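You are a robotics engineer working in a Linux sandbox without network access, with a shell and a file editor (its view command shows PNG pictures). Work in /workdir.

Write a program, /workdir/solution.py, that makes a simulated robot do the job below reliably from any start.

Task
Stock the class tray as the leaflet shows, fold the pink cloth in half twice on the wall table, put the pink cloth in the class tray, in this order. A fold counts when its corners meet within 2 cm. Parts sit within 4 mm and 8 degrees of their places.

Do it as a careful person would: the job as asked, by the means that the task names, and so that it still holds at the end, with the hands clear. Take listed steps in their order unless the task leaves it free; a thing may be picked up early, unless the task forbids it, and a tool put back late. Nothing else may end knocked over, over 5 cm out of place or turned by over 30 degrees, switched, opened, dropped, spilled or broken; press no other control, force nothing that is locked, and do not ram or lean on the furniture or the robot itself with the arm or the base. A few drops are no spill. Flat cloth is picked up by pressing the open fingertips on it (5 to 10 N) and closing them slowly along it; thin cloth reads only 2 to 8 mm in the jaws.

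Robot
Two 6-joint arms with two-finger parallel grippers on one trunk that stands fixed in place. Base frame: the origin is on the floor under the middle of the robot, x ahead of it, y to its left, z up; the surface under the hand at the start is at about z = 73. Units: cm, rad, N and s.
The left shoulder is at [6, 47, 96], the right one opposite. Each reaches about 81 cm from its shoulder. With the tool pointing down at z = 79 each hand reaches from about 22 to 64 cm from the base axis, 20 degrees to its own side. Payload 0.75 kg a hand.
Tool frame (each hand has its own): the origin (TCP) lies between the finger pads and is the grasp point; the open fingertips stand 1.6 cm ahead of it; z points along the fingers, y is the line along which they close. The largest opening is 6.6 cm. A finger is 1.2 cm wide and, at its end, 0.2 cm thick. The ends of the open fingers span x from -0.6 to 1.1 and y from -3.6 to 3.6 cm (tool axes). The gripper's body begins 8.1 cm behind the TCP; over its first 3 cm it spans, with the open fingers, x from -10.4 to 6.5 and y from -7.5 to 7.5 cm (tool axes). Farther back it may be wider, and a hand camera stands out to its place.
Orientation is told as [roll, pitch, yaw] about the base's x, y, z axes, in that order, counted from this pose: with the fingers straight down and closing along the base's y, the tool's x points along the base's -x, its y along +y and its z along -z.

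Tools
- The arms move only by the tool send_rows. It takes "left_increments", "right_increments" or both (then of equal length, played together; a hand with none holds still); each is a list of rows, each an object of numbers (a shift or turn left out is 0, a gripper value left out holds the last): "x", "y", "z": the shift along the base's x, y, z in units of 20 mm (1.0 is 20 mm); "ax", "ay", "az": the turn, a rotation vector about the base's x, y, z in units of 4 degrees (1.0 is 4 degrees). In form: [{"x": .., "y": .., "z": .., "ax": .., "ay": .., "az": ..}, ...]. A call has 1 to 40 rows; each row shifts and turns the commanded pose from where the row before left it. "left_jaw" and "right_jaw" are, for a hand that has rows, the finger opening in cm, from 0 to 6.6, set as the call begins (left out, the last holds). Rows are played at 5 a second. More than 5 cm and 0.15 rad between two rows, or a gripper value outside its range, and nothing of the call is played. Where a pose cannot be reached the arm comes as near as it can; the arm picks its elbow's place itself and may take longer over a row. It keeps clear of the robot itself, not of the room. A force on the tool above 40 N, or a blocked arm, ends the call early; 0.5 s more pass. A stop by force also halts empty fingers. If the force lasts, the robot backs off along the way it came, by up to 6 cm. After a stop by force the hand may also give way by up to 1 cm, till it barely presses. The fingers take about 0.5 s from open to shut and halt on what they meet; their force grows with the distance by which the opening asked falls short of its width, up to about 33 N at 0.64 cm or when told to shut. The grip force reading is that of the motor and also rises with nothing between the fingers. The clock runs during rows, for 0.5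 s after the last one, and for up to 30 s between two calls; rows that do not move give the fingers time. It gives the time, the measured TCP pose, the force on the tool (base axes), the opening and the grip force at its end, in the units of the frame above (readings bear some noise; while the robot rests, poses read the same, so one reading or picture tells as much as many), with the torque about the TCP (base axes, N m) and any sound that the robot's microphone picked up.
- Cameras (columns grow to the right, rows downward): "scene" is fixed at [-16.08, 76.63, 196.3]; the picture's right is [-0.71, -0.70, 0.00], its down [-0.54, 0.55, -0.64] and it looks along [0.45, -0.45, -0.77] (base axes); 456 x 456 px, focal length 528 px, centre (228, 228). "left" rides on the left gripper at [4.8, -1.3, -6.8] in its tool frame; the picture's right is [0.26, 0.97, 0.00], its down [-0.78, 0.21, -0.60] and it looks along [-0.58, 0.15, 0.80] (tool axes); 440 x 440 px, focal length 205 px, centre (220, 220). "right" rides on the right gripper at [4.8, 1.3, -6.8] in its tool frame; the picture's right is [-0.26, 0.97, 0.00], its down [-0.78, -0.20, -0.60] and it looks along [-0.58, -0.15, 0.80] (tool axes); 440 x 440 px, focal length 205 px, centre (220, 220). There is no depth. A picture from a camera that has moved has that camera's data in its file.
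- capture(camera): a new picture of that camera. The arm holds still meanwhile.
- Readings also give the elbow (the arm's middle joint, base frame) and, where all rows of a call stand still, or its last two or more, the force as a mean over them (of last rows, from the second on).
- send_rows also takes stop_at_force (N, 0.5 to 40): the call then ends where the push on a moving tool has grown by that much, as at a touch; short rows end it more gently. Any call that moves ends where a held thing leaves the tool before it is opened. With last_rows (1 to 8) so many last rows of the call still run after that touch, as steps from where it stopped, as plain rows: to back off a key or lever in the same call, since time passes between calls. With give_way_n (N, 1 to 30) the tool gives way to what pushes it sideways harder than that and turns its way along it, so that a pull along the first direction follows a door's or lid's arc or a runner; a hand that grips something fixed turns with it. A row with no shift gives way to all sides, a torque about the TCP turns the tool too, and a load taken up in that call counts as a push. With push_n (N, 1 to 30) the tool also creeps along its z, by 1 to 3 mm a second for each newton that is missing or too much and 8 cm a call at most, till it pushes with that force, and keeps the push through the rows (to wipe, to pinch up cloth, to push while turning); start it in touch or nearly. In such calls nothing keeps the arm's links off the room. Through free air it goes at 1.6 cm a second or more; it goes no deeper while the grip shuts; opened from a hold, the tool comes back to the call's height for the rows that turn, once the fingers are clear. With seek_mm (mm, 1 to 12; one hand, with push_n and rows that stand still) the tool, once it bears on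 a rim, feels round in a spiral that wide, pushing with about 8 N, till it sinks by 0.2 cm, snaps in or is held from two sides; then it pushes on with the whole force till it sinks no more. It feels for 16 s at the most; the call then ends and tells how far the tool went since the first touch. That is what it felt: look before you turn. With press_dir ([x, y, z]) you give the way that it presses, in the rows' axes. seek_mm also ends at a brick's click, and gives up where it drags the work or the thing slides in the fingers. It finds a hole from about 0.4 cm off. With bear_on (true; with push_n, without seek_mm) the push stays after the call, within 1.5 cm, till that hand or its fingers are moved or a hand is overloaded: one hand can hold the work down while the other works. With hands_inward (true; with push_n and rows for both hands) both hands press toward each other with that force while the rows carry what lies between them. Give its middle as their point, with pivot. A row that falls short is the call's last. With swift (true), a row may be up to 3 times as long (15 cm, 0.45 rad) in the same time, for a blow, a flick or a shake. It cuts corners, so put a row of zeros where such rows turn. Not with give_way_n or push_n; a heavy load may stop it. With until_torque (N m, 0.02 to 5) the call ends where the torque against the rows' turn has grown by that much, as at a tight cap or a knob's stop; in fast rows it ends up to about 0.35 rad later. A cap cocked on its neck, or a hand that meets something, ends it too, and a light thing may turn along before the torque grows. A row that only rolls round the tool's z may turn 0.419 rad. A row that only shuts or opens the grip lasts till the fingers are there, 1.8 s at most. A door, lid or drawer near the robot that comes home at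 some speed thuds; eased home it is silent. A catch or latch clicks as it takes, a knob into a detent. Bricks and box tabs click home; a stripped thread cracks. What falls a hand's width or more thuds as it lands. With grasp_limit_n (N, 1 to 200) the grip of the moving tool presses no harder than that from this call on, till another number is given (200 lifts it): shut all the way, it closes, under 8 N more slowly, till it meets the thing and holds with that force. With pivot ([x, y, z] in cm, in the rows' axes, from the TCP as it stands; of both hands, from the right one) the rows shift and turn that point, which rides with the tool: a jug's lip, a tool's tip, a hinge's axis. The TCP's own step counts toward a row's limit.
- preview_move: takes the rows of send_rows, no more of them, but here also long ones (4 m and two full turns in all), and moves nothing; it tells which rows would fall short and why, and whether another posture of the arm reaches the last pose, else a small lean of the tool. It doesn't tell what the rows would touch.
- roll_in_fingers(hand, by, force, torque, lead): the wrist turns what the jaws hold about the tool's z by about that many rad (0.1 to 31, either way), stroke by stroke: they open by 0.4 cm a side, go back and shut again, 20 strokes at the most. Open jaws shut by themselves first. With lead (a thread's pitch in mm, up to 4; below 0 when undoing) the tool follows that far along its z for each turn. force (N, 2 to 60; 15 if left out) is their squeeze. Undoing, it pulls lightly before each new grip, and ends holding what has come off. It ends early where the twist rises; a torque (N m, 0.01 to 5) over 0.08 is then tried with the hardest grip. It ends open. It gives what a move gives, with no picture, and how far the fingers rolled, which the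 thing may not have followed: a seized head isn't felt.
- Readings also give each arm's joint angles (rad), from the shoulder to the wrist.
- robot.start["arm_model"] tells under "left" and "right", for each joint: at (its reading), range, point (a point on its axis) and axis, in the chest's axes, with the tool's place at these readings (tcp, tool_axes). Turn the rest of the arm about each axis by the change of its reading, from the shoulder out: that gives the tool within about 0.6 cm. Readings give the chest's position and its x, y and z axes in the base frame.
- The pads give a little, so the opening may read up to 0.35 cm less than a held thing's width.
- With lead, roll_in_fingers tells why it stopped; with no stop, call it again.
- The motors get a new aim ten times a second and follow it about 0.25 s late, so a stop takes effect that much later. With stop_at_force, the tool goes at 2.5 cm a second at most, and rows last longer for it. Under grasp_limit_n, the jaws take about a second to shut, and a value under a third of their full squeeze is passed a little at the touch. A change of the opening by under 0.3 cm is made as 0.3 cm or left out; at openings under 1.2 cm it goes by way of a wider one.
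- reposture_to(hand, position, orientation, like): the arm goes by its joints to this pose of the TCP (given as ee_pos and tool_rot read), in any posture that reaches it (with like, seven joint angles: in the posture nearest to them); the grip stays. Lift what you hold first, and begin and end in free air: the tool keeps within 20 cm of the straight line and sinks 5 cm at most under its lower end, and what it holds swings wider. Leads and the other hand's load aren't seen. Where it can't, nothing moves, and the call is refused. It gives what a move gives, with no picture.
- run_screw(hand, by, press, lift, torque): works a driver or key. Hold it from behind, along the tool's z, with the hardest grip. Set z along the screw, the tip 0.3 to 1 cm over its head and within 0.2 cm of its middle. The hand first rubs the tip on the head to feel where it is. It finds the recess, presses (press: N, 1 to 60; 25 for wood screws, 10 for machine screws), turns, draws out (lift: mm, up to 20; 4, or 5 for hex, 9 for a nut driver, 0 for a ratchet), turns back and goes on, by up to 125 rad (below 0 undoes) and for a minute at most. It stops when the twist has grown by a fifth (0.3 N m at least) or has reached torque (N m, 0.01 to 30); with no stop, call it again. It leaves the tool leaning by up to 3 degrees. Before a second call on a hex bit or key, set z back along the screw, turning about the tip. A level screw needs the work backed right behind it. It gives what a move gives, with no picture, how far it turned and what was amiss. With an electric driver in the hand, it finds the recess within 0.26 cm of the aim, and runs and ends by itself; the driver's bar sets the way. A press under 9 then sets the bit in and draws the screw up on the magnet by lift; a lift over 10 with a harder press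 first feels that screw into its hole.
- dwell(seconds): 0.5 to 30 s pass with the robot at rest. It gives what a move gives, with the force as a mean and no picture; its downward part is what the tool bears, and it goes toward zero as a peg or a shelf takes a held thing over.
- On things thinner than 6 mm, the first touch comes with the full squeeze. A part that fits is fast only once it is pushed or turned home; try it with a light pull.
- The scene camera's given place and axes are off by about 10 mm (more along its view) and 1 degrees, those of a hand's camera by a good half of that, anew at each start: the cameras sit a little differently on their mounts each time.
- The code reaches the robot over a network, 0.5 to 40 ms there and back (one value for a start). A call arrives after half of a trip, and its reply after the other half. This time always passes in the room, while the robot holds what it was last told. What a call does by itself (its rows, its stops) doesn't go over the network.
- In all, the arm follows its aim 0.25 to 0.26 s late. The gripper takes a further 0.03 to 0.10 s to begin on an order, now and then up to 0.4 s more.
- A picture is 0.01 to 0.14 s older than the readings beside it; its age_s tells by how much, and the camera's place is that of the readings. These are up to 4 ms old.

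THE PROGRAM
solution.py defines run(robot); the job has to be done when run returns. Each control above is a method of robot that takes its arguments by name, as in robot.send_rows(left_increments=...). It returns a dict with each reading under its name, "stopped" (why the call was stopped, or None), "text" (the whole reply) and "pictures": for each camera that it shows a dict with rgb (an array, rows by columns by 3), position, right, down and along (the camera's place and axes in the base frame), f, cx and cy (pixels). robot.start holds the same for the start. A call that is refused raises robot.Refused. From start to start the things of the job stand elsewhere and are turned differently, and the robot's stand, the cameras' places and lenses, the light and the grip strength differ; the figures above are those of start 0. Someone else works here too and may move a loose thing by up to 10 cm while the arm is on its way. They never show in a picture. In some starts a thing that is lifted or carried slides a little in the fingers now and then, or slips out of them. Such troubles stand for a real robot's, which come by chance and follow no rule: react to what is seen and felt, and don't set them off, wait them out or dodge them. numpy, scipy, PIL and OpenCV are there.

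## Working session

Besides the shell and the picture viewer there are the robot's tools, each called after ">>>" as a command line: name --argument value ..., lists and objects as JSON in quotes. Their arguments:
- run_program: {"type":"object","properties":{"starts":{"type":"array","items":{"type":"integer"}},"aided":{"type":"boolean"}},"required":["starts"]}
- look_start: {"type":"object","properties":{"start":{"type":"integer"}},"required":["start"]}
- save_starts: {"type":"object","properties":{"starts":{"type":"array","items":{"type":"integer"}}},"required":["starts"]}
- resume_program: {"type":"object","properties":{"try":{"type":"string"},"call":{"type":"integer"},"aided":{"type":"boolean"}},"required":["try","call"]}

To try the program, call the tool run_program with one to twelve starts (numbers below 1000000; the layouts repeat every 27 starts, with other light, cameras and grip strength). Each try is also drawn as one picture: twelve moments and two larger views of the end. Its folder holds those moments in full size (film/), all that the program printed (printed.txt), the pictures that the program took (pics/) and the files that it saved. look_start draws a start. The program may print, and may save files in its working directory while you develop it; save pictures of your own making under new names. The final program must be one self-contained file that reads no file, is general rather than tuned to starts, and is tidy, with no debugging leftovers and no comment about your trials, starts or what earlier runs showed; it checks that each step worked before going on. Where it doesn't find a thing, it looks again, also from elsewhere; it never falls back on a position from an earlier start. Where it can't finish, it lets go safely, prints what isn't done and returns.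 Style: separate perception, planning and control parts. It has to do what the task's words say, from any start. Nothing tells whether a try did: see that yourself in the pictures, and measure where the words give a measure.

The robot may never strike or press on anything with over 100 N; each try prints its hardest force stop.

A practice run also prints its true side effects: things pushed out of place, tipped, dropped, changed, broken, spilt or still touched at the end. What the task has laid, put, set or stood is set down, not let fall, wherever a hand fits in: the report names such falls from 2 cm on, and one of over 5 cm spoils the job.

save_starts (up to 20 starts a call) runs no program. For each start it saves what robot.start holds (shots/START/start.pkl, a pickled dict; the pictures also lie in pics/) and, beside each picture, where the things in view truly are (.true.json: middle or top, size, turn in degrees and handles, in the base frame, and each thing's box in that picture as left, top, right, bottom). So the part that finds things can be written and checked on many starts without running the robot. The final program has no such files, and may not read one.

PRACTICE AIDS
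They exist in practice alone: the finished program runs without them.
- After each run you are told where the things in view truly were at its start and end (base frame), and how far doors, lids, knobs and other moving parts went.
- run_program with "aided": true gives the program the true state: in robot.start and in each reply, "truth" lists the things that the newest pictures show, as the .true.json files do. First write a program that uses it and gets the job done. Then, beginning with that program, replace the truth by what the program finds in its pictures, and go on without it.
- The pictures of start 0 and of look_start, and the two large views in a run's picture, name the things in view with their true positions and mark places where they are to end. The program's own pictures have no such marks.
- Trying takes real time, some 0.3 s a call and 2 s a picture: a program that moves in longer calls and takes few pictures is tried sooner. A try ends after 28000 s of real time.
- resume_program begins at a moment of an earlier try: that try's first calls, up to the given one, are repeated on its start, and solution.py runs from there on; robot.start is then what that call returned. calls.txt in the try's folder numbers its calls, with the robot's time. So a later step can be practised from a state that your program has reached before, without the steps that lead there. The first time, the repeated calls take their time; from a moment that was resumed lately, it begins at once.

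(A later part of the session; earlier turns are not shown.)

```bash
cd /workdir; wc -c src/*; cat src/i_fold.py
```

```text
  8155 src/a_head.py
  8454 src/b_view.py
  8570 src/c_cloth.py
 17272 src/d_parts.py
 10861 src/e_room.py
 14628 src/h_plan.py
  9315 src/i_fold.py
 11121 src/m_arm.py
  8223 src/p_job.py
 14065 src/q_stock.py
 14221 src/r_fold.py
  1525 src/w_run.py
126410 total
# ======================================================================================
# Planning: the cloth
# ======================================================================================

AHEAD, LEFT = np.eye(3)[:2]
PINCH_INSET, PINCH_OPENING = 1.4, 3.2  # how far inside its edge the cloth is pinched, and how much goes into the jaws
OVERHANG, CREASE_Y, CREASE_YAW, PACKET_END = 1.7, 3.2, radians(3), 53.0
EDGE_BITE = 1.6  # how far inside the strip's near end the left hand grips it
FLAP = np.array([2.8, 3.8, -2.2])  # where the open corner comes to lie, from the left fingertips that let it go
RIGHT_LAG = 0.8  # the crease's end reaches that much farther from the right fingertips
CREASE_TILT, EDGE_TILT, SCOOP_TILT = 40, 50, 52
SCOOP_DEPTH, SPINE_BITE = 2.2, 3.1  # how far a finger slides under the packet on the table, and once it has risen


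def tip_pose(kinematics, point, axes, toward=None, tip=TIP):
    """The fingertips at a point, leaning as far as the arm needs: toward the given way, else away from the shoulder."""
    toward = heading(bearing(point - kinematics.shoulder)) if toward is None else toward
    for lean in np.radians(np.arange(70)):
        leaning = rot(np.cross(toward, UP) * lean) @ axes
        pose = Pose(point - leaning @ tip, leaning)
        if kinematics.wrist_range(pose) < 59.0 and kinematics.inverse(pose)[1] < 1.17:
            break
    return pose


def keyed(keys, count):
    """So many steps along straight lines through the keys, the first key left out."""
    shares = np.linspace(0, len(keys) - 1, count + 1)[1:]
    return np.array([np.interp(shares, np.arange(len(keys)), column) for column in np.transpose(keys)]).T


def eased(count):
    return (1 - np.cos(np.linspace(0, pi, count))) / 2


def plan_slide(kinematics, room, near_edge):
    """For each hand, where to press on the cloth and how to slide it, so that its near edge comes to this x."""
    slides = []
    for arm, near, far in zip(kinematics, room.cloth[[3, 0]], room.cloth[[2, 1]]):
        shift, inward = (near_edge - near[0]) * AHEAD, 3.0 * arm.sign * LEFT
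        leading, trailing = (far, near) if near_edge > room.cloth[[3, 0], 0].mean() else (near, far)
        for back in np.arange(3.5, 12):
            point = leading + back * unit(trailing - leading) + inward
            farthest = point + np.maximum(shift, 0)
            ends = [tip_pose(arm, farthest, rot_y(-lean) @ tool_axes(bearing(farthest - arm.shoulder))) for lean in np.radians([0, 10, 20])]
            end = max(ends, key=lambda end: min(clearance(end, 0.0, room.fixtures()), 1.5))
            if clearance(end, 0.0, room.fixtures()) >= 1.5 and end.R[2, 2] < -0.85:
                break
        slides.append((end.shifted(point - farthest), shift - 0.2 * inward))
    return slides


def plan_pinches(kinematics, corners):
    """Both hands on the line that halves the cloth, closing across it, their cameras to the right."""
    ends = (corners[2] + corners[3]) / 2, (corners[0] + corners[1]) / 2
    along = unit(ends[1] - ends[0])
    return [tip_pose(arm, end + PINCH_INSET * inward, tool_axes(bearing(-along)), inward)
            for arm, end, inward in zip(kinematics, ends, (along, -along))]


def holding_pose(kinematics, point, tilt, roll=0.0, opening=0.0):
    """The fingers slanting toward the other hand, the lower fingertip at the point; a roll turns what they hold over, away from the robot."""
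    side = kinematics.sign
    axes = tool_axes(side * radians(83), radians(tilt), -side * radians(90 + roll))
    return tip_pose(kinematics, point, axes, tip=TIP - [0, side * opening / 2, 0])


def plan_first_fold(kinematics, pinches, hang, table_front):
    """Three pairs of paths: lift the cloth until it hangs double, turn it by a quarter, and lay it down to the right.

    The strip then runs away from the robot, and its near end sticks out over the table's edge.
    """
    tips = [pinch(TIP) for pinch in pinches]
    middle, span, sweep = np.mean(tips, 0), norm(tips[0] - tips[1]) / 2 + 0.35, 7.5 + (hang - 2.8) / 0.9
    end = np.array([table_front - OVERHANG - 0.2 + PINCH_INSET + span, CREASE_Y, CLOTH_Z])
    lifted, top = middle + (hang + 3) * UP - 2 * LEFT, end + sweep * LEFT + (hang + 2) * UP

    def poses(centre, turned, laid):
        half = span * heading((1 - turned) * bearing(tips[0] - tips[1]) + turned * CREASE_YAW)
        axes = [pinch.toward(Pose(pinch.p, last), turned).R for pinch, last in zip(pinches, (tool_axes(0, radians(33)), tool_axes(0)))]
        return (tip_pose(kinematics[0], centre + half, axes[0]),
                tip_pose(kinematics[1], centre - half, rot(AHEAD * radians(CREASE_TILT) * laid) @ axes[1]))

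    stages = ([poses(middle + s * (lifted - middle), 0, 0) for s in np.linspace(0.4, 1, 8)],
              [poses(lifted + s * (top - lifted), s, 0) for s in np.r_[eased(28), np.ones(5)]],
              [poses(end + (1 - s) * sweep * LEFT + np.interp(s * sweep, [0, 1.5, 7.5, sweep], [hang + 0.6, hang - 0.7, hang - 1.5, 1.3]) * UP, 1, s)
               for s in np.linspace(0, 1, 25)])
    return [list(zip(*stage)) for stage in stages]


def plan_edge_scoop(kinematics, edge, inward, roll):
    """Two paths for the left hand: down beside cloth that sticks out over the table's edge, then under it and up.

    A roll takes the hand's camera farther from the robot's body.
    """
    down = [(-1.9, 6, 6, 43, 1), (-2.0, 4, 1, 43, 1), (-1.9, 2.5, -2.5, 43, 1)]
    under = [(-1.7, -0.3, -2.9, 43, 1), (-1.5, -1.8, -2.9, 43, 1), (-1.25, -1.8, -0.6, 46, 1), (-0.9, -2.1, 0.4, EDGE_TILT, 0.5),
             (inward, -2.7, 0.4, EDGE_TILT, 0)]
    return [[holding_pose(kinematics, edge + place, tilt, share * roll, 6.0) for *place, tilt, share in keys] for keys in (down, under)]


class SecondFold:
    """Paths for two hands that hold the strip's near corners and turn them over like a page.

    A key is the place of the left fingertips, their tilt, and the hands' roll.
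    """

    def __init__(self, kinematics, tips):
        self.kinematics, self.start = kinematics, tips[0]
        self.apart = (tips[1][1] - tips[0][1] + 0.3) * LEFT

    def paths(self, keys, count):
        left, right = self.kinematics
        poses = []
        for *point, tilt, roll in keyed(keys, count):
            across = point + self.apart - np.interp(roll, [90, 150], [0, RIGHT_LAG]) * AHEAD
            poses.append((holding_pose(left, np.array(point), tilt, roll), holding_pose(right, across, CREASE_TILT, min(roll, 145))))
        return list(zip(*poses))

    def key(self, x, height, *angles):
        return (x, self.start[1], TABLE_Z + height, *angles)

    def lift(self, far_end):
        """Lifting the held end draws the far one to the packet's place; then the hands pass over the line of the fold."""
        x, half, height = self.start[0], (far_end - self.start[0] - FLAP[0]) / 2, far_end - PACKET_END + 5.8
        fold, top = PACKET_END - half - FLAP[0], self.key(x, height, 45, 55)
        up = self.paths([(*self.start, EDGE_TILT, 0), self.key(x + 0.3, 0.5 * height, 46, 30), top], 16)
        over = self.paths([top, self.key(fold, half + 0.6, 42, 90), self.key(fold + 0.38 * half, 0.88 * half, 42, 105),
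                           self.key(fold + 0.62 * half, 0.6 * half, 42, 120)], 24)
        return up, over

    def close(self, here, corner):
        goal = corner - FLAP
        between = 0.25 * here + 0.75 * goal + 0.8 * UP
        return self.paths([(*here, 42, 120), (*between, 46, 160), (*goal, EDGE_TILT, 180)], 16)


def scooping_pose(kinematics, point, azimuth, tilt, opening=0.0):
    """The right hand with its fingers slanting toward the azimuth, the lower fingertip at the point; the wrist stays near its middle."""
    side = 1 if azimuth < pi / 4 else -1
    return tip_pose(kinematics, point, tool_axes(azimuth, radians(tilt), side * pi / 2), tip=TIP + [0, side * opening / 2, 0])


def plan_scoop(kinematics, corners):
    """The point of the packet's spine to take and the azimuth to come from, as near the middle and as square as the arm's reach allows."""
    for step in range(8):
        spine = (corners[0] + corners[3]) / 2 + 0.3 * step * unit(corners[0] - corners[3])
        azimuth = radians(12 + 2.5 * step)
        pose = scooping_pose(kinematics, spine + SCOOP_DEPTH * heading(azimuth), azimuth, SCOOP_TILT, 6.6)
        if pose.R[2, 2] < 0.001 - cos(radians(SCOOP_TILT)) and kinematics.inverse(pose)[1] < 1.15:
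            break
    return spine, azimuth


def plan_stowing(kinematics, tray, grip, azimuth, hang):
    """Two paths for the right hand: lift the packet by its spine and turn it, then trail it over the tray's left rim and lay it down."""
    across = wrap(2 * bearing(tray.pose.R[:, 0])) / 2 + pi / 2
    middle = tray.pose([tray.COMPARTMENT, 0, tray.FLOOR])
    lift = [scooping_pose(kinematics, grip + ahead * heading(azimuth) + z * UP, azimuth, tilt)
            for ahead, z, tilt in ((1, 4, 45), (3, 10, 35), (5, hang + 4, 20))]
    lay = [scooping_pose(kinematics, middle + v * heading(across) + z * UP, across - 0.6 * azimuth, tilt)
           for v, z, tilt in ((27, hang + 3.3, 15), (15, hang + 0.3, 22), (8, 0.7 * hang, 33), (1, 0.42 * hang, 43),
                              (-3.4, 3.2, 46), (-5.8, 1.7, 46), (-6.1, 1.0, 46))]
    return lift + lay[:1], lay[1:]
```

```bash
cd /workdir; cat src/r_fold.py
```

```text
# ======================================================================================
# The job: the cloth
# ======================================================================================

STRETCH = 0.9
STRIP_LOOKS = [(17, 22, 92, 0, 5, 0), (6, 22, 90, 0, 0, 0)]


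class Folder:
    """Shifts the cloth, folds it twice and lays it in the tray."""

    def __init__(self, station):
        self.station, self.room = station, station.room
        self.left, self.right = self.arms = station.arms
        self.kinematics = [arm.kinematics for arm in self.arms]
        self.size = cloth_size(self.room.cloth)
        self.hang = (self.size[0] - PINCH_OPENING) / 2 + 0.3

    def touch_down(self, poses, opening, force):
        """Bring both hands down on the cloth until they press on it and hold it taut between them."""
        for arm, pose in zip(self.arms, poses):
            self.station.travel(arm, pose.shifted(-7 * arm.kinematics.sign * LEFT), jaw=opening)
        glide(self.arms, [pose.shifted(3 * UP) for pose in poses], 2.5)
        glide(self.arms, [pose.shifted(1.0 * UP) for pose in poses], 0.7)
        for arm, pose in 2 * list(zip(self.arms, poses)):
            miss = (pose(TIP) - arm.pose(TIP)) * [1, 1, 0]
            if norm(miss) > 0.2:
                arm.nudge(TIP, arm.pose(TIP) + miss)
        glide(self.arms, [pose.shifted(0.4 * UP) for pose in poses], 0.2)
        glide(self.arms, [pose.shifted(-0.2 * UP) for pose in poses], 0.2)
        press({arm: [{"y": -arm.kinematics.sign * STRETCH / 4 / ROW_SHIFT}] * 4 + [{}] for arm in self.arms}, force)

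    def lift_off(self, height):
        glide(self.arms, [arm.pose.shifted(height * UP) for arm in self.arms], 1.0)

    def slide(self, near_edge):
        poses, shifts = zip(*plan_slide(self.kinematics, self.room, near_edge))
        self.touch_down(poses, 0.0, 4)
        say('  pressed', [(a.pose.p - p.p, a.force[2].item()) for a, p in zip(self.arms, poses)], shifts)  #D
        press({arm: [dict(zip("xyz", (shift / ROW_SHIFT / 8).tolist()))] * 8 + [{}] for arm, shift in zip(self.arms, shifts)}, 4)
        say('  slid', [(a.pose.p - p.p, a.force[2].item()) for a, p in zip(self.arms, poses)])  #D
        self.lift_off(4)
        self.station.look_for_cloth()

    def clear_front_strip(self):
        """Slide the open cloth back until a spool has room in front of it."""
        for _ in range(3):
            say('strip', *bare_spot(self.room), tcloth())  #D
            if bare_spot(self.room)[1] > 5.8:
                return
            self.slide(self.room.low[0] + 6.8)

    def draw_near(self):
        """Slide the open cloth forward, off the leaflet's foot; that also smooths it."""
        self.station.look_for_cloth()
        for _ in range(2):
            if self.room.cloth[[0, 3], 0].mean() > self.room.low[0] + 2.5:
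                self.slide(self.room.low[0] + 0.7)

    def aim_pinches(self):
        """Each hand looks from above its own end of the cloth, so that its camera's errors are its own."""
        corners = self.room.cloth.copy()
        for arm, pose, own_end in zip(self.arms, plan_pinches(self.kinematics, corners), ([2, 3], [0, 1])):
            self.station.travel(arm, pose.shifted(15 * UP), jaw=6.6)
            seen = find_cloth([arm.look()])
            dbgcloth('aim', seen - corners)  #D
            if abs(seen - corners)[own_end].max() < 1.5:
                corners[own_end] = seen[own_end]
        return plan_pinches(self.kinematics, corners)

    @staticmethod
    def shut(arm):
        """Grip cloth; a bunch that keeps the fingers apart gets a chance to settle."""
        arm.jaws(0.0, 3)
        for _ in range(2):
            if arm.width > 0.55:
                say('  JAM', arm.width)  #D
                arm.jaws(1.8, 3)
                arm.jaws(0.0, 5)

    def pinch(self):
        """Pinch up both ends of the line that halves the cloth; gives the hands' poses there."""
        for _ in range(4):
            self.draw_near()
            poses = self.aim_pinches()
            c0 = own()  #D
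            self.touch_down(poses, PINCH_OPENING, 10)
            level_fingertips(self.arms, 10)
            press({arm: [{}] * 10 for arm in self.arms}, 10, jaw=0.0, grasp_limit_n=7.5)
            play({arm: [{}] * 3 for arm in self.arms}, 0.0, grasp_limit_n=200)
            say('  grab', [(a.pose.p - p.p, a.width, round(degrees(acos(-p.R[2, 2])))) for a, p in zip(self.arms, poses)])  #D
            self.right.look(); dbg(None, '', None); say('P pinch', PINCH_OPENING, None if c0 is None else (own() - c0)[[0, 3, 1, 2], 0])  #D
            self.lift_off(3)
            glide(self.arms, [pose.shifted(5 * UP) for pose in poses], 1.0)
            self.right.look(); c0 = own(); say('P tent', [a.width for a in self.arms], None if c0 is None else np.array([2 * (c0[i, 0].mean() - a.pose(TIP)[0]) for a, i in zip(self.arms, ([0, 3], [1, 2]))]))  #D
            if all(arm.holds_cloth for arm in self.arms):
                return poses
            say('TROUBLE pinch')  #D
            glide(self.arms, [pose.shifted(1.0 * UP) for pose in poses], 1.0)
            play({arm: [{}] * 4 for arm in self.arms}, 6.6)
            self.lift_off(6)
        raise Trouble("the cloth could not be pinched up")

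    def lead(self, paths):
        done = move_together(self.arms, paths)
        say('  led', [(a.pose.p - p[-1].p, a.width) for a, p in zip(self.arms, paths)])  #D
        if not done or not all(arm.holds_cloth for arm in self.arms):
            raise Trouble("the cloth slipped out of the fingers")

    @staticmethod
    def withdraw(arm, opening, shift):
        """Open the fingers and draw them out of the cloth."""
        arm.jaws(opening, 3)
        arm.move(arm.pose.shifted(shift), step=1.0)
        arm.move(arm.pose.shifted(8 * UP), step=2.0)

    def look_at_strip(self, places):
        front = self.room.low[0]
        views = []
        for place in places:
            self.station.go(self.left, look_pose(self.left, front + place[0], *place[1:]), jaw=6.6)
            views.append(self.left.look())
        dbgcloth('strip', find_cloth(views, depth=self.size[1]))  #D
        return find_cloth(views, depth=self.size[1])

    def first_fold(self):
        """Halve the cloth and draw its near end over the table's edge; the right hand keeps its hold. Gives the strip's corners."""
        front = self.room.low[0]
        for paths in plan_first_fold(self.kinematics, self.pinch(), self.hang, front):
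            self.lead(paths)
            shot('f1', self.left, (self.left.pose(TIP) + self.right.pose(TIP)) / 2)  #D
        self.withdraw(self.left, 2.5, -3 * self.left.pose.R[:, 2])
        corners = self.look_at_strip(STRIP_LOOKS)
        for _ in range(5):
            missing = OVERHANG - self.overhang(corners)
            say('  missing', missing)  #D
            if not missing > 0.2:
                break
            self.right.move(self.right.pose.shifted(-min(0.7 * missing, 1.5) * AHEAD), step=0.5)
            corners = self.look_at_strip(STRIP_LOOKS[::-1])
        return corners

    def overhang(self, strip):
        """How far the open corner sticks out over the table's edge, judged from both ends of the strip."""
        return self.room.low[0] - np.nanmean([strip[3, 0], strip[2, 0] - self.size[1]])

    def take_open_corner(self, corners):
        """Reach under the open corner where it sticks out over the table's edge, and grip both layers."""
        arm = self.left
        edge, inward = np.array([self.room.low[0], corners[3, 1] - 0.6, TABLE_Z]), EDGE_BITE - self.overhang(corners)
        scoops = [plan_edge_scoop(arm.kinematics, edge, inward, roll) for roll in (8, 20, 30, 40)]
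        self.station.go(arm, scoops[0][0][0], jaw=6.0)
        down, under = next((scoop for scoop in scoops if arm.can_follow(scoop[0] + scoop[1])), scoops[-1])
        say('  scoop', scoops.index([down, under]))  #D
        arm.move(*down, step=1.2)
        arm.move(*under, step=0.6)
        shot('under', arm, edge, under[-1])  #D
        for opening, rise in ((3.6, 0.5), (1.6, 0.8), (0.0, 1.0)):
            arm.move(holding_pose(arm.kinematics, edge + [inward, -2.7, rise], EDGE_TILT, 0, opening), step=1.0, jaw=opening)
        self.shut(arm)
        shot('shut', arm, edge); self.right.look(); dbg(None, '', None)  #D
        if not arm.holds_cloth:
            raise Trouble("the left hand could not take the cloth's corners")

    def match_corners(self, corner):
        """Bring each held corner over the one that lies below it; gives the left one's place."""
        corners = [corner, corner - self.size[0] / 2 * LEFT]
        for _ in range(3):
            corners = [far_corner(arm.look(), near, -arm.kinematics.sign) for arm, near in zip(self.arms, corners)]
            misses = [near - FLAP - lag * AHEAD - arm.pose(TIP) for arm, near, lag in zip(self.arms, corners, (0, RIGHT_LAG))]
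            shifts = [np.array([miss[0], misses[0][1], 0]).clip(-1.5, 1.5) for miss in misses]
            dbgcloth('corner', np.array([corners[0], shifts[0], corners[1], shifts[1]]))  #D
            if norm(shifts, axis=1).max() < 0.25:
                break
            glide(self.arms, [arm.pose.shifted(shift) for arm, shift in zip(self.arms, shifts)], 0.4)
        return corners[0]

    def second_fold(self, strip):
        """Gives the middle of the packet."""
        self.take_open_corner(strip)
        tips = [arm.pose(TIP) for arm in self.arms]
        plan = SecondFold(self.kinematics, tips)
        for paths in plan.lift(strip[2, 0]):
            self.lead(paths)
        corner = far_corner(self.left.look(), np.array([PACKET_END, self.left.pose(TIP)[1] + FLAP[1], CLOTH_Z]), 1)
        dbgcloth('free end', np.array([corner]))  #D
        self.lead(plan.close(self.left.pose(TIP), corner - 0.5 * AHEAD))
        corner = self.match_corners(corner)
        shot('closed', self.left, corner); self.right.look(); dbg(None, '', None)  #D
        self.withdraw(self.right, 2.0, [0, -3.5, 1.5])
        self.station.go(self.right, self.right.pose.shifted(-12 * LEFT))
        self.withdraw(self.left, 1.5, [0, 4.0, 1.5])
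        shot('done', self.left, corner)  #D
        return corner - [self.size[1] / 4, self.size[0] / 4, 0]

    def find_packet(self, near):
        """The corners of the twice folded cloth, which should lie near this point."""
        views = []
        for pose in looks_round(self.right.kinematics, self.room, near):
            self.station.travel(self.right, pose, jaw=6.6)
            views.append(self.right.look())
            corners = find_cloth(views)
            dbgcloth('packet', corners)  #D
            if len(views) > 1 and not np.isnan(corners).any():
                return corners
        raise Trouble("the folded cloth is nowhere to be seen")

    def fold(self):
        """Gives the corners of the packet."""
        corners = self.find_packet(self.second_fold(self.first_fold()))
        say('packet size', cloth_size(corners) - self.size[::-1] / 2)  #D
        if abs(cloth_size(corners) - self.size[::-1] / 2).max() > 2.5:
            raise Trouble("the second fold did not come out even")
        return corners

    def work_upper_finger(self, point, azimuth, tilt, openings):
        """Open or shut the right hand while its lower finger stays where it is."""
        for opening in openings:
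            self.right.move(scooping_pose(self.right.kinematics, point, azimuth, tilt, opening), step=1.0, jaw=opening)

    def scoop(self, corners):
        """Slip a finger under the packet's spine and grip it; gives the place and the azimuth of the grip."""
        arm = self.right
        spine, azimuth = plan_scoop(arm.kinematics, corners)
        before, under = (scooping_pose(arm.kinematics, spine + u * heading(azimuth), azimuth, SCOOP_TILT, 6.6) for u in (-1.5, SCOOP_DEPTH))
        say('  clear', degrees(azimuth), clearance(before, 6.6, self.room.fixtures()), arm.kinematics.inverse(before))  #D
        self.station.travel(arm, before, jaw=6.6)
        arm.move(before.shifted(2.5 * UP), step=2.0)
        arm.move(before, step=1.0)
        say('  low', arm.pose.p - before.p, arm.force)  #D
        arm.move(under, step=0.6)
        say('  under', arm.pose.p - under.p, arm.force); shot('under', arm, spine)  #D
        grip = spine + SPINE_BITE * heading(azimuth)
        for opening, rise in ((6.6, 0.7), (4.5, 1.1), (2.5, 1.45), (1.2, 1.7), (0.0, 1.7)):
            self.work_upper_finger(grip + rise * UP, azimuth, SCOOP_TILT, [opening])
        self.shut(arm)
        shot('spine', arm, spine)  #D
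        return grip, azimuth

    def take_packet(self, corners):
        """Gives the place and the azimuth of the grip; a thin reading means only the outer layer, a thick one a bunch."""
        arm = self.right
        for least, most in 3 * [(0.215, 0.55)] + [(0.15, 0.55), (0.05, 1.0)]:
            grip, azimuth = self.scoop(corners)
            if least < arm.width < most:
                return grip, azimuth
            say('TROUBLE scoop')  #D
            self.work_upper_finger(grip + 0.8 * UP, azimuth, SCOOP_TILT, [3.0])
            self.withdraw(arm, 3.0, 0.7 * UP - 5.0 * heading(azimuth))
            corners = self.find_packet(corners.mean(0))
        raise Trouble("the folded cloth could not be picked up")

    def stow(self, corners):
        arm, tray = self.right, self.room.tray
        grip, azimuth = self.take_packet(corners)
        for path in plan_stowing(arm.kinematics, tray, grip, azimuth, cloth_size(corners)[0] - SPINE_BITE):
            if not arm.move(*path, step=1.2) or not arm.holds_cloth:
                raise Trouble("the cloth slipped out of the fingers")
            shot('stow', arm, tray.pose([tray.COMPARTMENT, 0, 0]))  #D
        azimuth = bearing(path[-1].R[:, 2])
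        self.work_upper_finger(path[-1](TIP), azimuth, 46, (1.5, 3.0))
        arm.move(arm.pose.shifted(2.5 * UP - 3.5 * heading(azimuth)), step=1.0)
        corners = self.find_packet(tray.pose([tray.COMPARTMENT, 0, 0]))
        say('stowed', tray.pose.local(corners)[:, :2].ravel(), tcloth())  #D
        if not tray.contains(corners):
            raise Trouble("the cloth does not lie wholly in the tray's big compartment")
```

```bash
cd /workdir; cat src/p_job.py src/w_run.py; cat runs/097_start460/out.txt | head -50
```

```text
# ======================================================================================
# The job: getting to know the room
# ======================================================================================

# Looks for the left hand: x, y, z, then turn from the radial direction, lean and roll in degrees.
CLOTH_LOOKS = [(32, 14, 100, 0, 0, 20), (36, 4, 102, 0, 10, 55), (42, -2, 100, 0, 25, 20), (45, 0, 96, 35, 25, -35),
               (40, 8, 90, -30, 10, 70), (38, 12, 90, 0, -10, -20), (28, 20, 88, 0, 25, 0)]
PART_LOOKS = [(35, 30, 95, 15, -15, 0), (35, 48, 95, -17, -15, 0), (44, 54, 94, -25, -20, 0), (44, 39, 94, -3, -20, 0),
              (44, 24, 94, 16, -20, 0), (54, 24, 94, 10, -5, 0), (54, 39, 94, -5, -5, 0), (54, 54, 94, -23, -5, 0),
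              (60, 50, 92, -18, 10, 0), (60, 34, 92, -2, 10, 0)]
TRAY_LOOKS = [(36, 32, 100, 0, 0, 15), (48, 32, 98, 0, -10, 25)]
LOOK_CHANGES = [(0, 0, 0, 0, 0, 0), (-2, 4, 3, 0, -5, -20), (-1, -2, 2, 0, 5, 20)]
PARKING = (36, 42, 98, 0, 0, 0)


def look_pose(arm, x, y, z, turn, lean, roll):
    """A pose given for the left hand; the right one takes its mirror image."""
    side = -arm.kinematics.sign
    place = np.array([x, side * y, z])
    azimuth = bearing(place - arm.kinematics.shoulder) + side * radians(turn)
    return Pose(place, tool_axes(azimuth, radians(lean), side * radians(roll)))


class Station:
    """The two arms and what they know of the room."""

    def __init__(self, robot):
        self.robot = robot
        self.left, self.right = self.arms = Arm(robot, "left"), Arm(robot, "right")
        self.left.other, self.right.other = self.right, self.left
        self.room = None

    def travel(self, arm, goal, load=None, jaw=None):
        """Go through free air to above the goal, once the other hand is out of the way."""
        other = arm.other
        if norm(other.pose.p - goal.p) < 33 and other.pose.p[1] * other.kinematics.sign > -25:
            self.park(other)
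        self.go(arm, goal, load, jaw)

    def go(self, arm, goal, load=None, jaw=None):
        if jaw is not None and raised(arm.pose).p[2] > arm.pose.p[2] + 0.5:
            arm.move(raised(arm.pose))
        if arm.q[WRIST] < 0.08:
            self.unfold_wrist(arm)
        route = plan_route(arm.kinematics, self.room, arm.pose, goal, load) if self.room else [goal]
        if not arm.move(*route, step=3.5 if load else 4.5, jaw=jaw):
            raise Trouble(f"the {arm.side} hand was stopped on its way")
        if norm(arm.pose.p - route[-1].p) > 2.0:
            say('  SHORT', arm.side, arm.pose.p - route[-1].p, arm.q)  #D
            arm.move(route[-1])
        arm.renew_aim()

    @staticmethod
    def unfold_wrist(arm):
        """Bend the wrist back to its usual side, high above the table."""
        q = arm.kinematics.inverse(arm.pose.shifted(8 * UP))
        arm.move(arm.pose.shifted(8 * UP))
        say('  UNFOLD', arm.side, arm.q)  #D
        arm.jump(arm.kinematics.forward(np.r_[q[:3], 0.0, 0.6, 0.0]))

    def park(self, arm):
        self.travel(arm, look_pose(arm, *PARKING))

    def release(self, arm, opening):
        arm.jaws(opening, 3)
        arm.load = None
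        arm.move(raised(arm.pose), step=2.0)

    def let_go(self):
        """Empty both hands and lift them clear; what is still held is first lowered onto what is below it."""
        for arm in self.arms if self.room else ():
            if arm.load and arm.width > 1.0:
                drop = distances(self.room.floors(), arm.load.moved(arm.pose).hull()).min() - 0.3
                arm.move(arm.pose.shifted(-max(drop, 0) * UP), step=1.0, stop_at_force=20)
            elif arm.holds_cloth:
                drop = arm.pose(hand_points(0.0))[:, 2].min() - TABLE_Z - 3.0
                arm.move(arm.pose.shifted(-max(drop, 0) * UP), step=1.5, stop_at_force=20)
            if arm.width < 6.0 or raised(arm.pose).p[2] > arm.pose.p[2] + 0.5:
                self.release(arm, min(arm.width + 2.0, 6.6))

    def looks(self, arm, places, load=None):
        views = []
        for place in places:
            self.travel(arm, look_pose(arm, *place), load, None if load else 6.6)
            view = arm.look()
            views.append(view.without([load.moved(view.tool)]) if load else view)
        return views

    def calibrate(self):
        """Find the hand cameras' mounts and the arms' joint offsets from the sight of the open cloth; gives both hands' views."""
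        shots, trouble = {arm: [] for arm in self.arms}, None
        for change in LOOK_CHANGES:
            for arm in self.arms:
                for place in CLOTH_LOOKS:
                    self.travel(arm, look_pose(arm, *np.add(place, change)), jaw=6.6)
                    shots[arm].append((arm.picture(), arm.read, arm.q))
                self.park(arm)
            try:
                offsets, views = find_all_offsets([arm.camera for arm in self.arms], shots.values(), [arm.width for arm in self.arms])
            except Trouble as cause:
                trouble = cause
                continue
            self.left.offsets, self.right.offsets = offsets
            return views
        raise trouble

    def get_to_know_room(self):
        for arm in self.arms:
            arm.jump(look_pose(arm, *PARKING))
        left_views, right_views = self.calibrate()
        cloth_views, part_views = left_views + right_views, self.looks(self.left, PART_LOOKS) + left_views
        low, high = find_table(part_views + right_views, find_cloth(cloth_views))
        self.room = Room(low, high, find_board(part_views, low, high), find_leaflet(cloth_views + part_views[:7], low, high))
        self.look_for_tray()
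        self.note_cloth(cloth_views)
        self.search(leaflet_parts(), part_views, low + [0, 55, 0], high)

    def note_cloth(self, views):
        """Note where the open cloth lies; false if its four edges are not seen."""
        corners = find_cloth(views)
        say('  cloth', corners[:, :2].ravel(), tcloth())  #D
        if np.isnan(corners).any():
            return False
        self.room.cloth, self.room.spots = corners, flat_spots(views, corners)
        return True

    def look_for_cloth(self):
        views = []
        for places in (CLOTH_LOOKS[:2], CLOTH_LOOKS[2:5]):
            for arm in self.arms[::-1]:
                views += self.looks(arm, places)
            if self.note_cloth(views):
                return
        raise Trouble("the cloth is not lying open on the table")

    def search(self, parts, views, low, high):
        low, high = np.maximum(low, self.room.low) - 1, np.minimum(high, self.room.high) + 1
        floors = (TABLE_Z, TABLE_Z + BOARD_TOP)
        maps = {kind: likely_places(views, kind, low, high, floors) for kind in {part.kind for part in parts}}
        for part in parts:
            found = find_part(part, maps[part.kind], views)
            if found:
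                self.room.parts[part.colour] = found

    def look_for(self, part, near):
        """Search round the place where a part was last, then all over the table."""
        room = self.room
        points = [room.low + [x, y, 0] for y in (85, 60, 40, 15) for x in (12, 34)]
        if near is not None:
            points = [near] + sorted(points, key=lambda point: norm(point - near))
        for point in points:
            arm, views = min(self.arms, key=lambda arm: norm(arm.kinematics.shoulder - point)), []
            for pose in looks_round(arm.kinematics, room, point):
                self.travel(arm, pose, jaw=6.6)
                views.append(arm.look())
                dbg(arm, 'search', None)  #D
            if views:
                self.search([part], views, point - 17, point + 17)
            say('  searched', part, point, room.parts.get(part.colour) and room.parts[part.colour].centre)  #D
            if part.colour in room.parts:
                return
        raise Trouble(f"the {part} is nowhere to be seen")

    def look_for_tray(self, load=None):
        views = self.looks(self.right, TRAY_LOOKS, load)
        tray = find_tray(views, self.room.stocked, self.room.low, self.room.high)
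        if tray is None:
            raise Trouble("the tray is nowhere to be seen")
        self.room.tray = tray
# ======================================================================================
# The job as a whole
# ======================================================================================

def work(station, to_do):
    """Do the steps in their order, striking each off the list once it is seen to have worked."""
    station.get_to_know_room()
    stocker, folder = Stocker(station), Folder(station)
    G['room'] = r = station.room; say('room', G['r'].n, r.low, r.tray.fit, len(r.parts), np.degrees(station.left.offsets), np.degrees(station.right.offsets))  #D
    folder.clear_front_strip()
    for part in leaflet_parts():
        if G.get('cloth_only'): break  #D
        stocker.stock(part)
        say('DONE', part, G['r'].n, G['r'].t)  #D
        to_do.pop(0)
    keep(station, folder)  #D
    packet = folder.fold()
    say('DONE fold', G['r'].n); keep(station, folder, packet)  #D
    to_do.pop(0)
    folder.stow(packet)
    say('DONE stow', G['r'].n)  #D
    to_do.pop(0)


def run(robot):
    station = Station(robot)
    to_do = [f"stock the {part}" for part in leaflet_parts()] + ["fold the cloth twice", "put the cloth in the tray"]
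    try:
        work(station, to_do)
        print("The tray is stocked and the folded cloth lies in it.")
    except (Trouble, robot.Refused) as trouble:
        print(f"Stopped, because {trouble}. Not done: {', '.join(to_do)}.")
        import traceback; say('FAILED', traceback.format_exc()[-500:])  #D
    with suppress(robot.Refused):
        station.let_go()
FAILED  File "solution.py", line 1914, in calibrate
    offsets, views = find_all_offsets([arm.camera for arm in self.arms], shots.values(), [arm.width for arm in self.arms])
                     ~~~~~~~~~~~~~~~~^^^^^^^^^^^^^^^^^^^^^^^^^^^^^^^^^^^^^^^^^^^^^^^^^^^^^^^^^^^^^^^^^^^^^^^^^^^^^^^^^^^^^
  File "solution.py", line 488, in find_all_offsets
    raise Trouble("the two hands' cameras do not agree on where the cloth is")
<run_path>.Trouble: the two hands' cameras do not agree on where the cloth is

end 92 110.90 134.61 2.21
```

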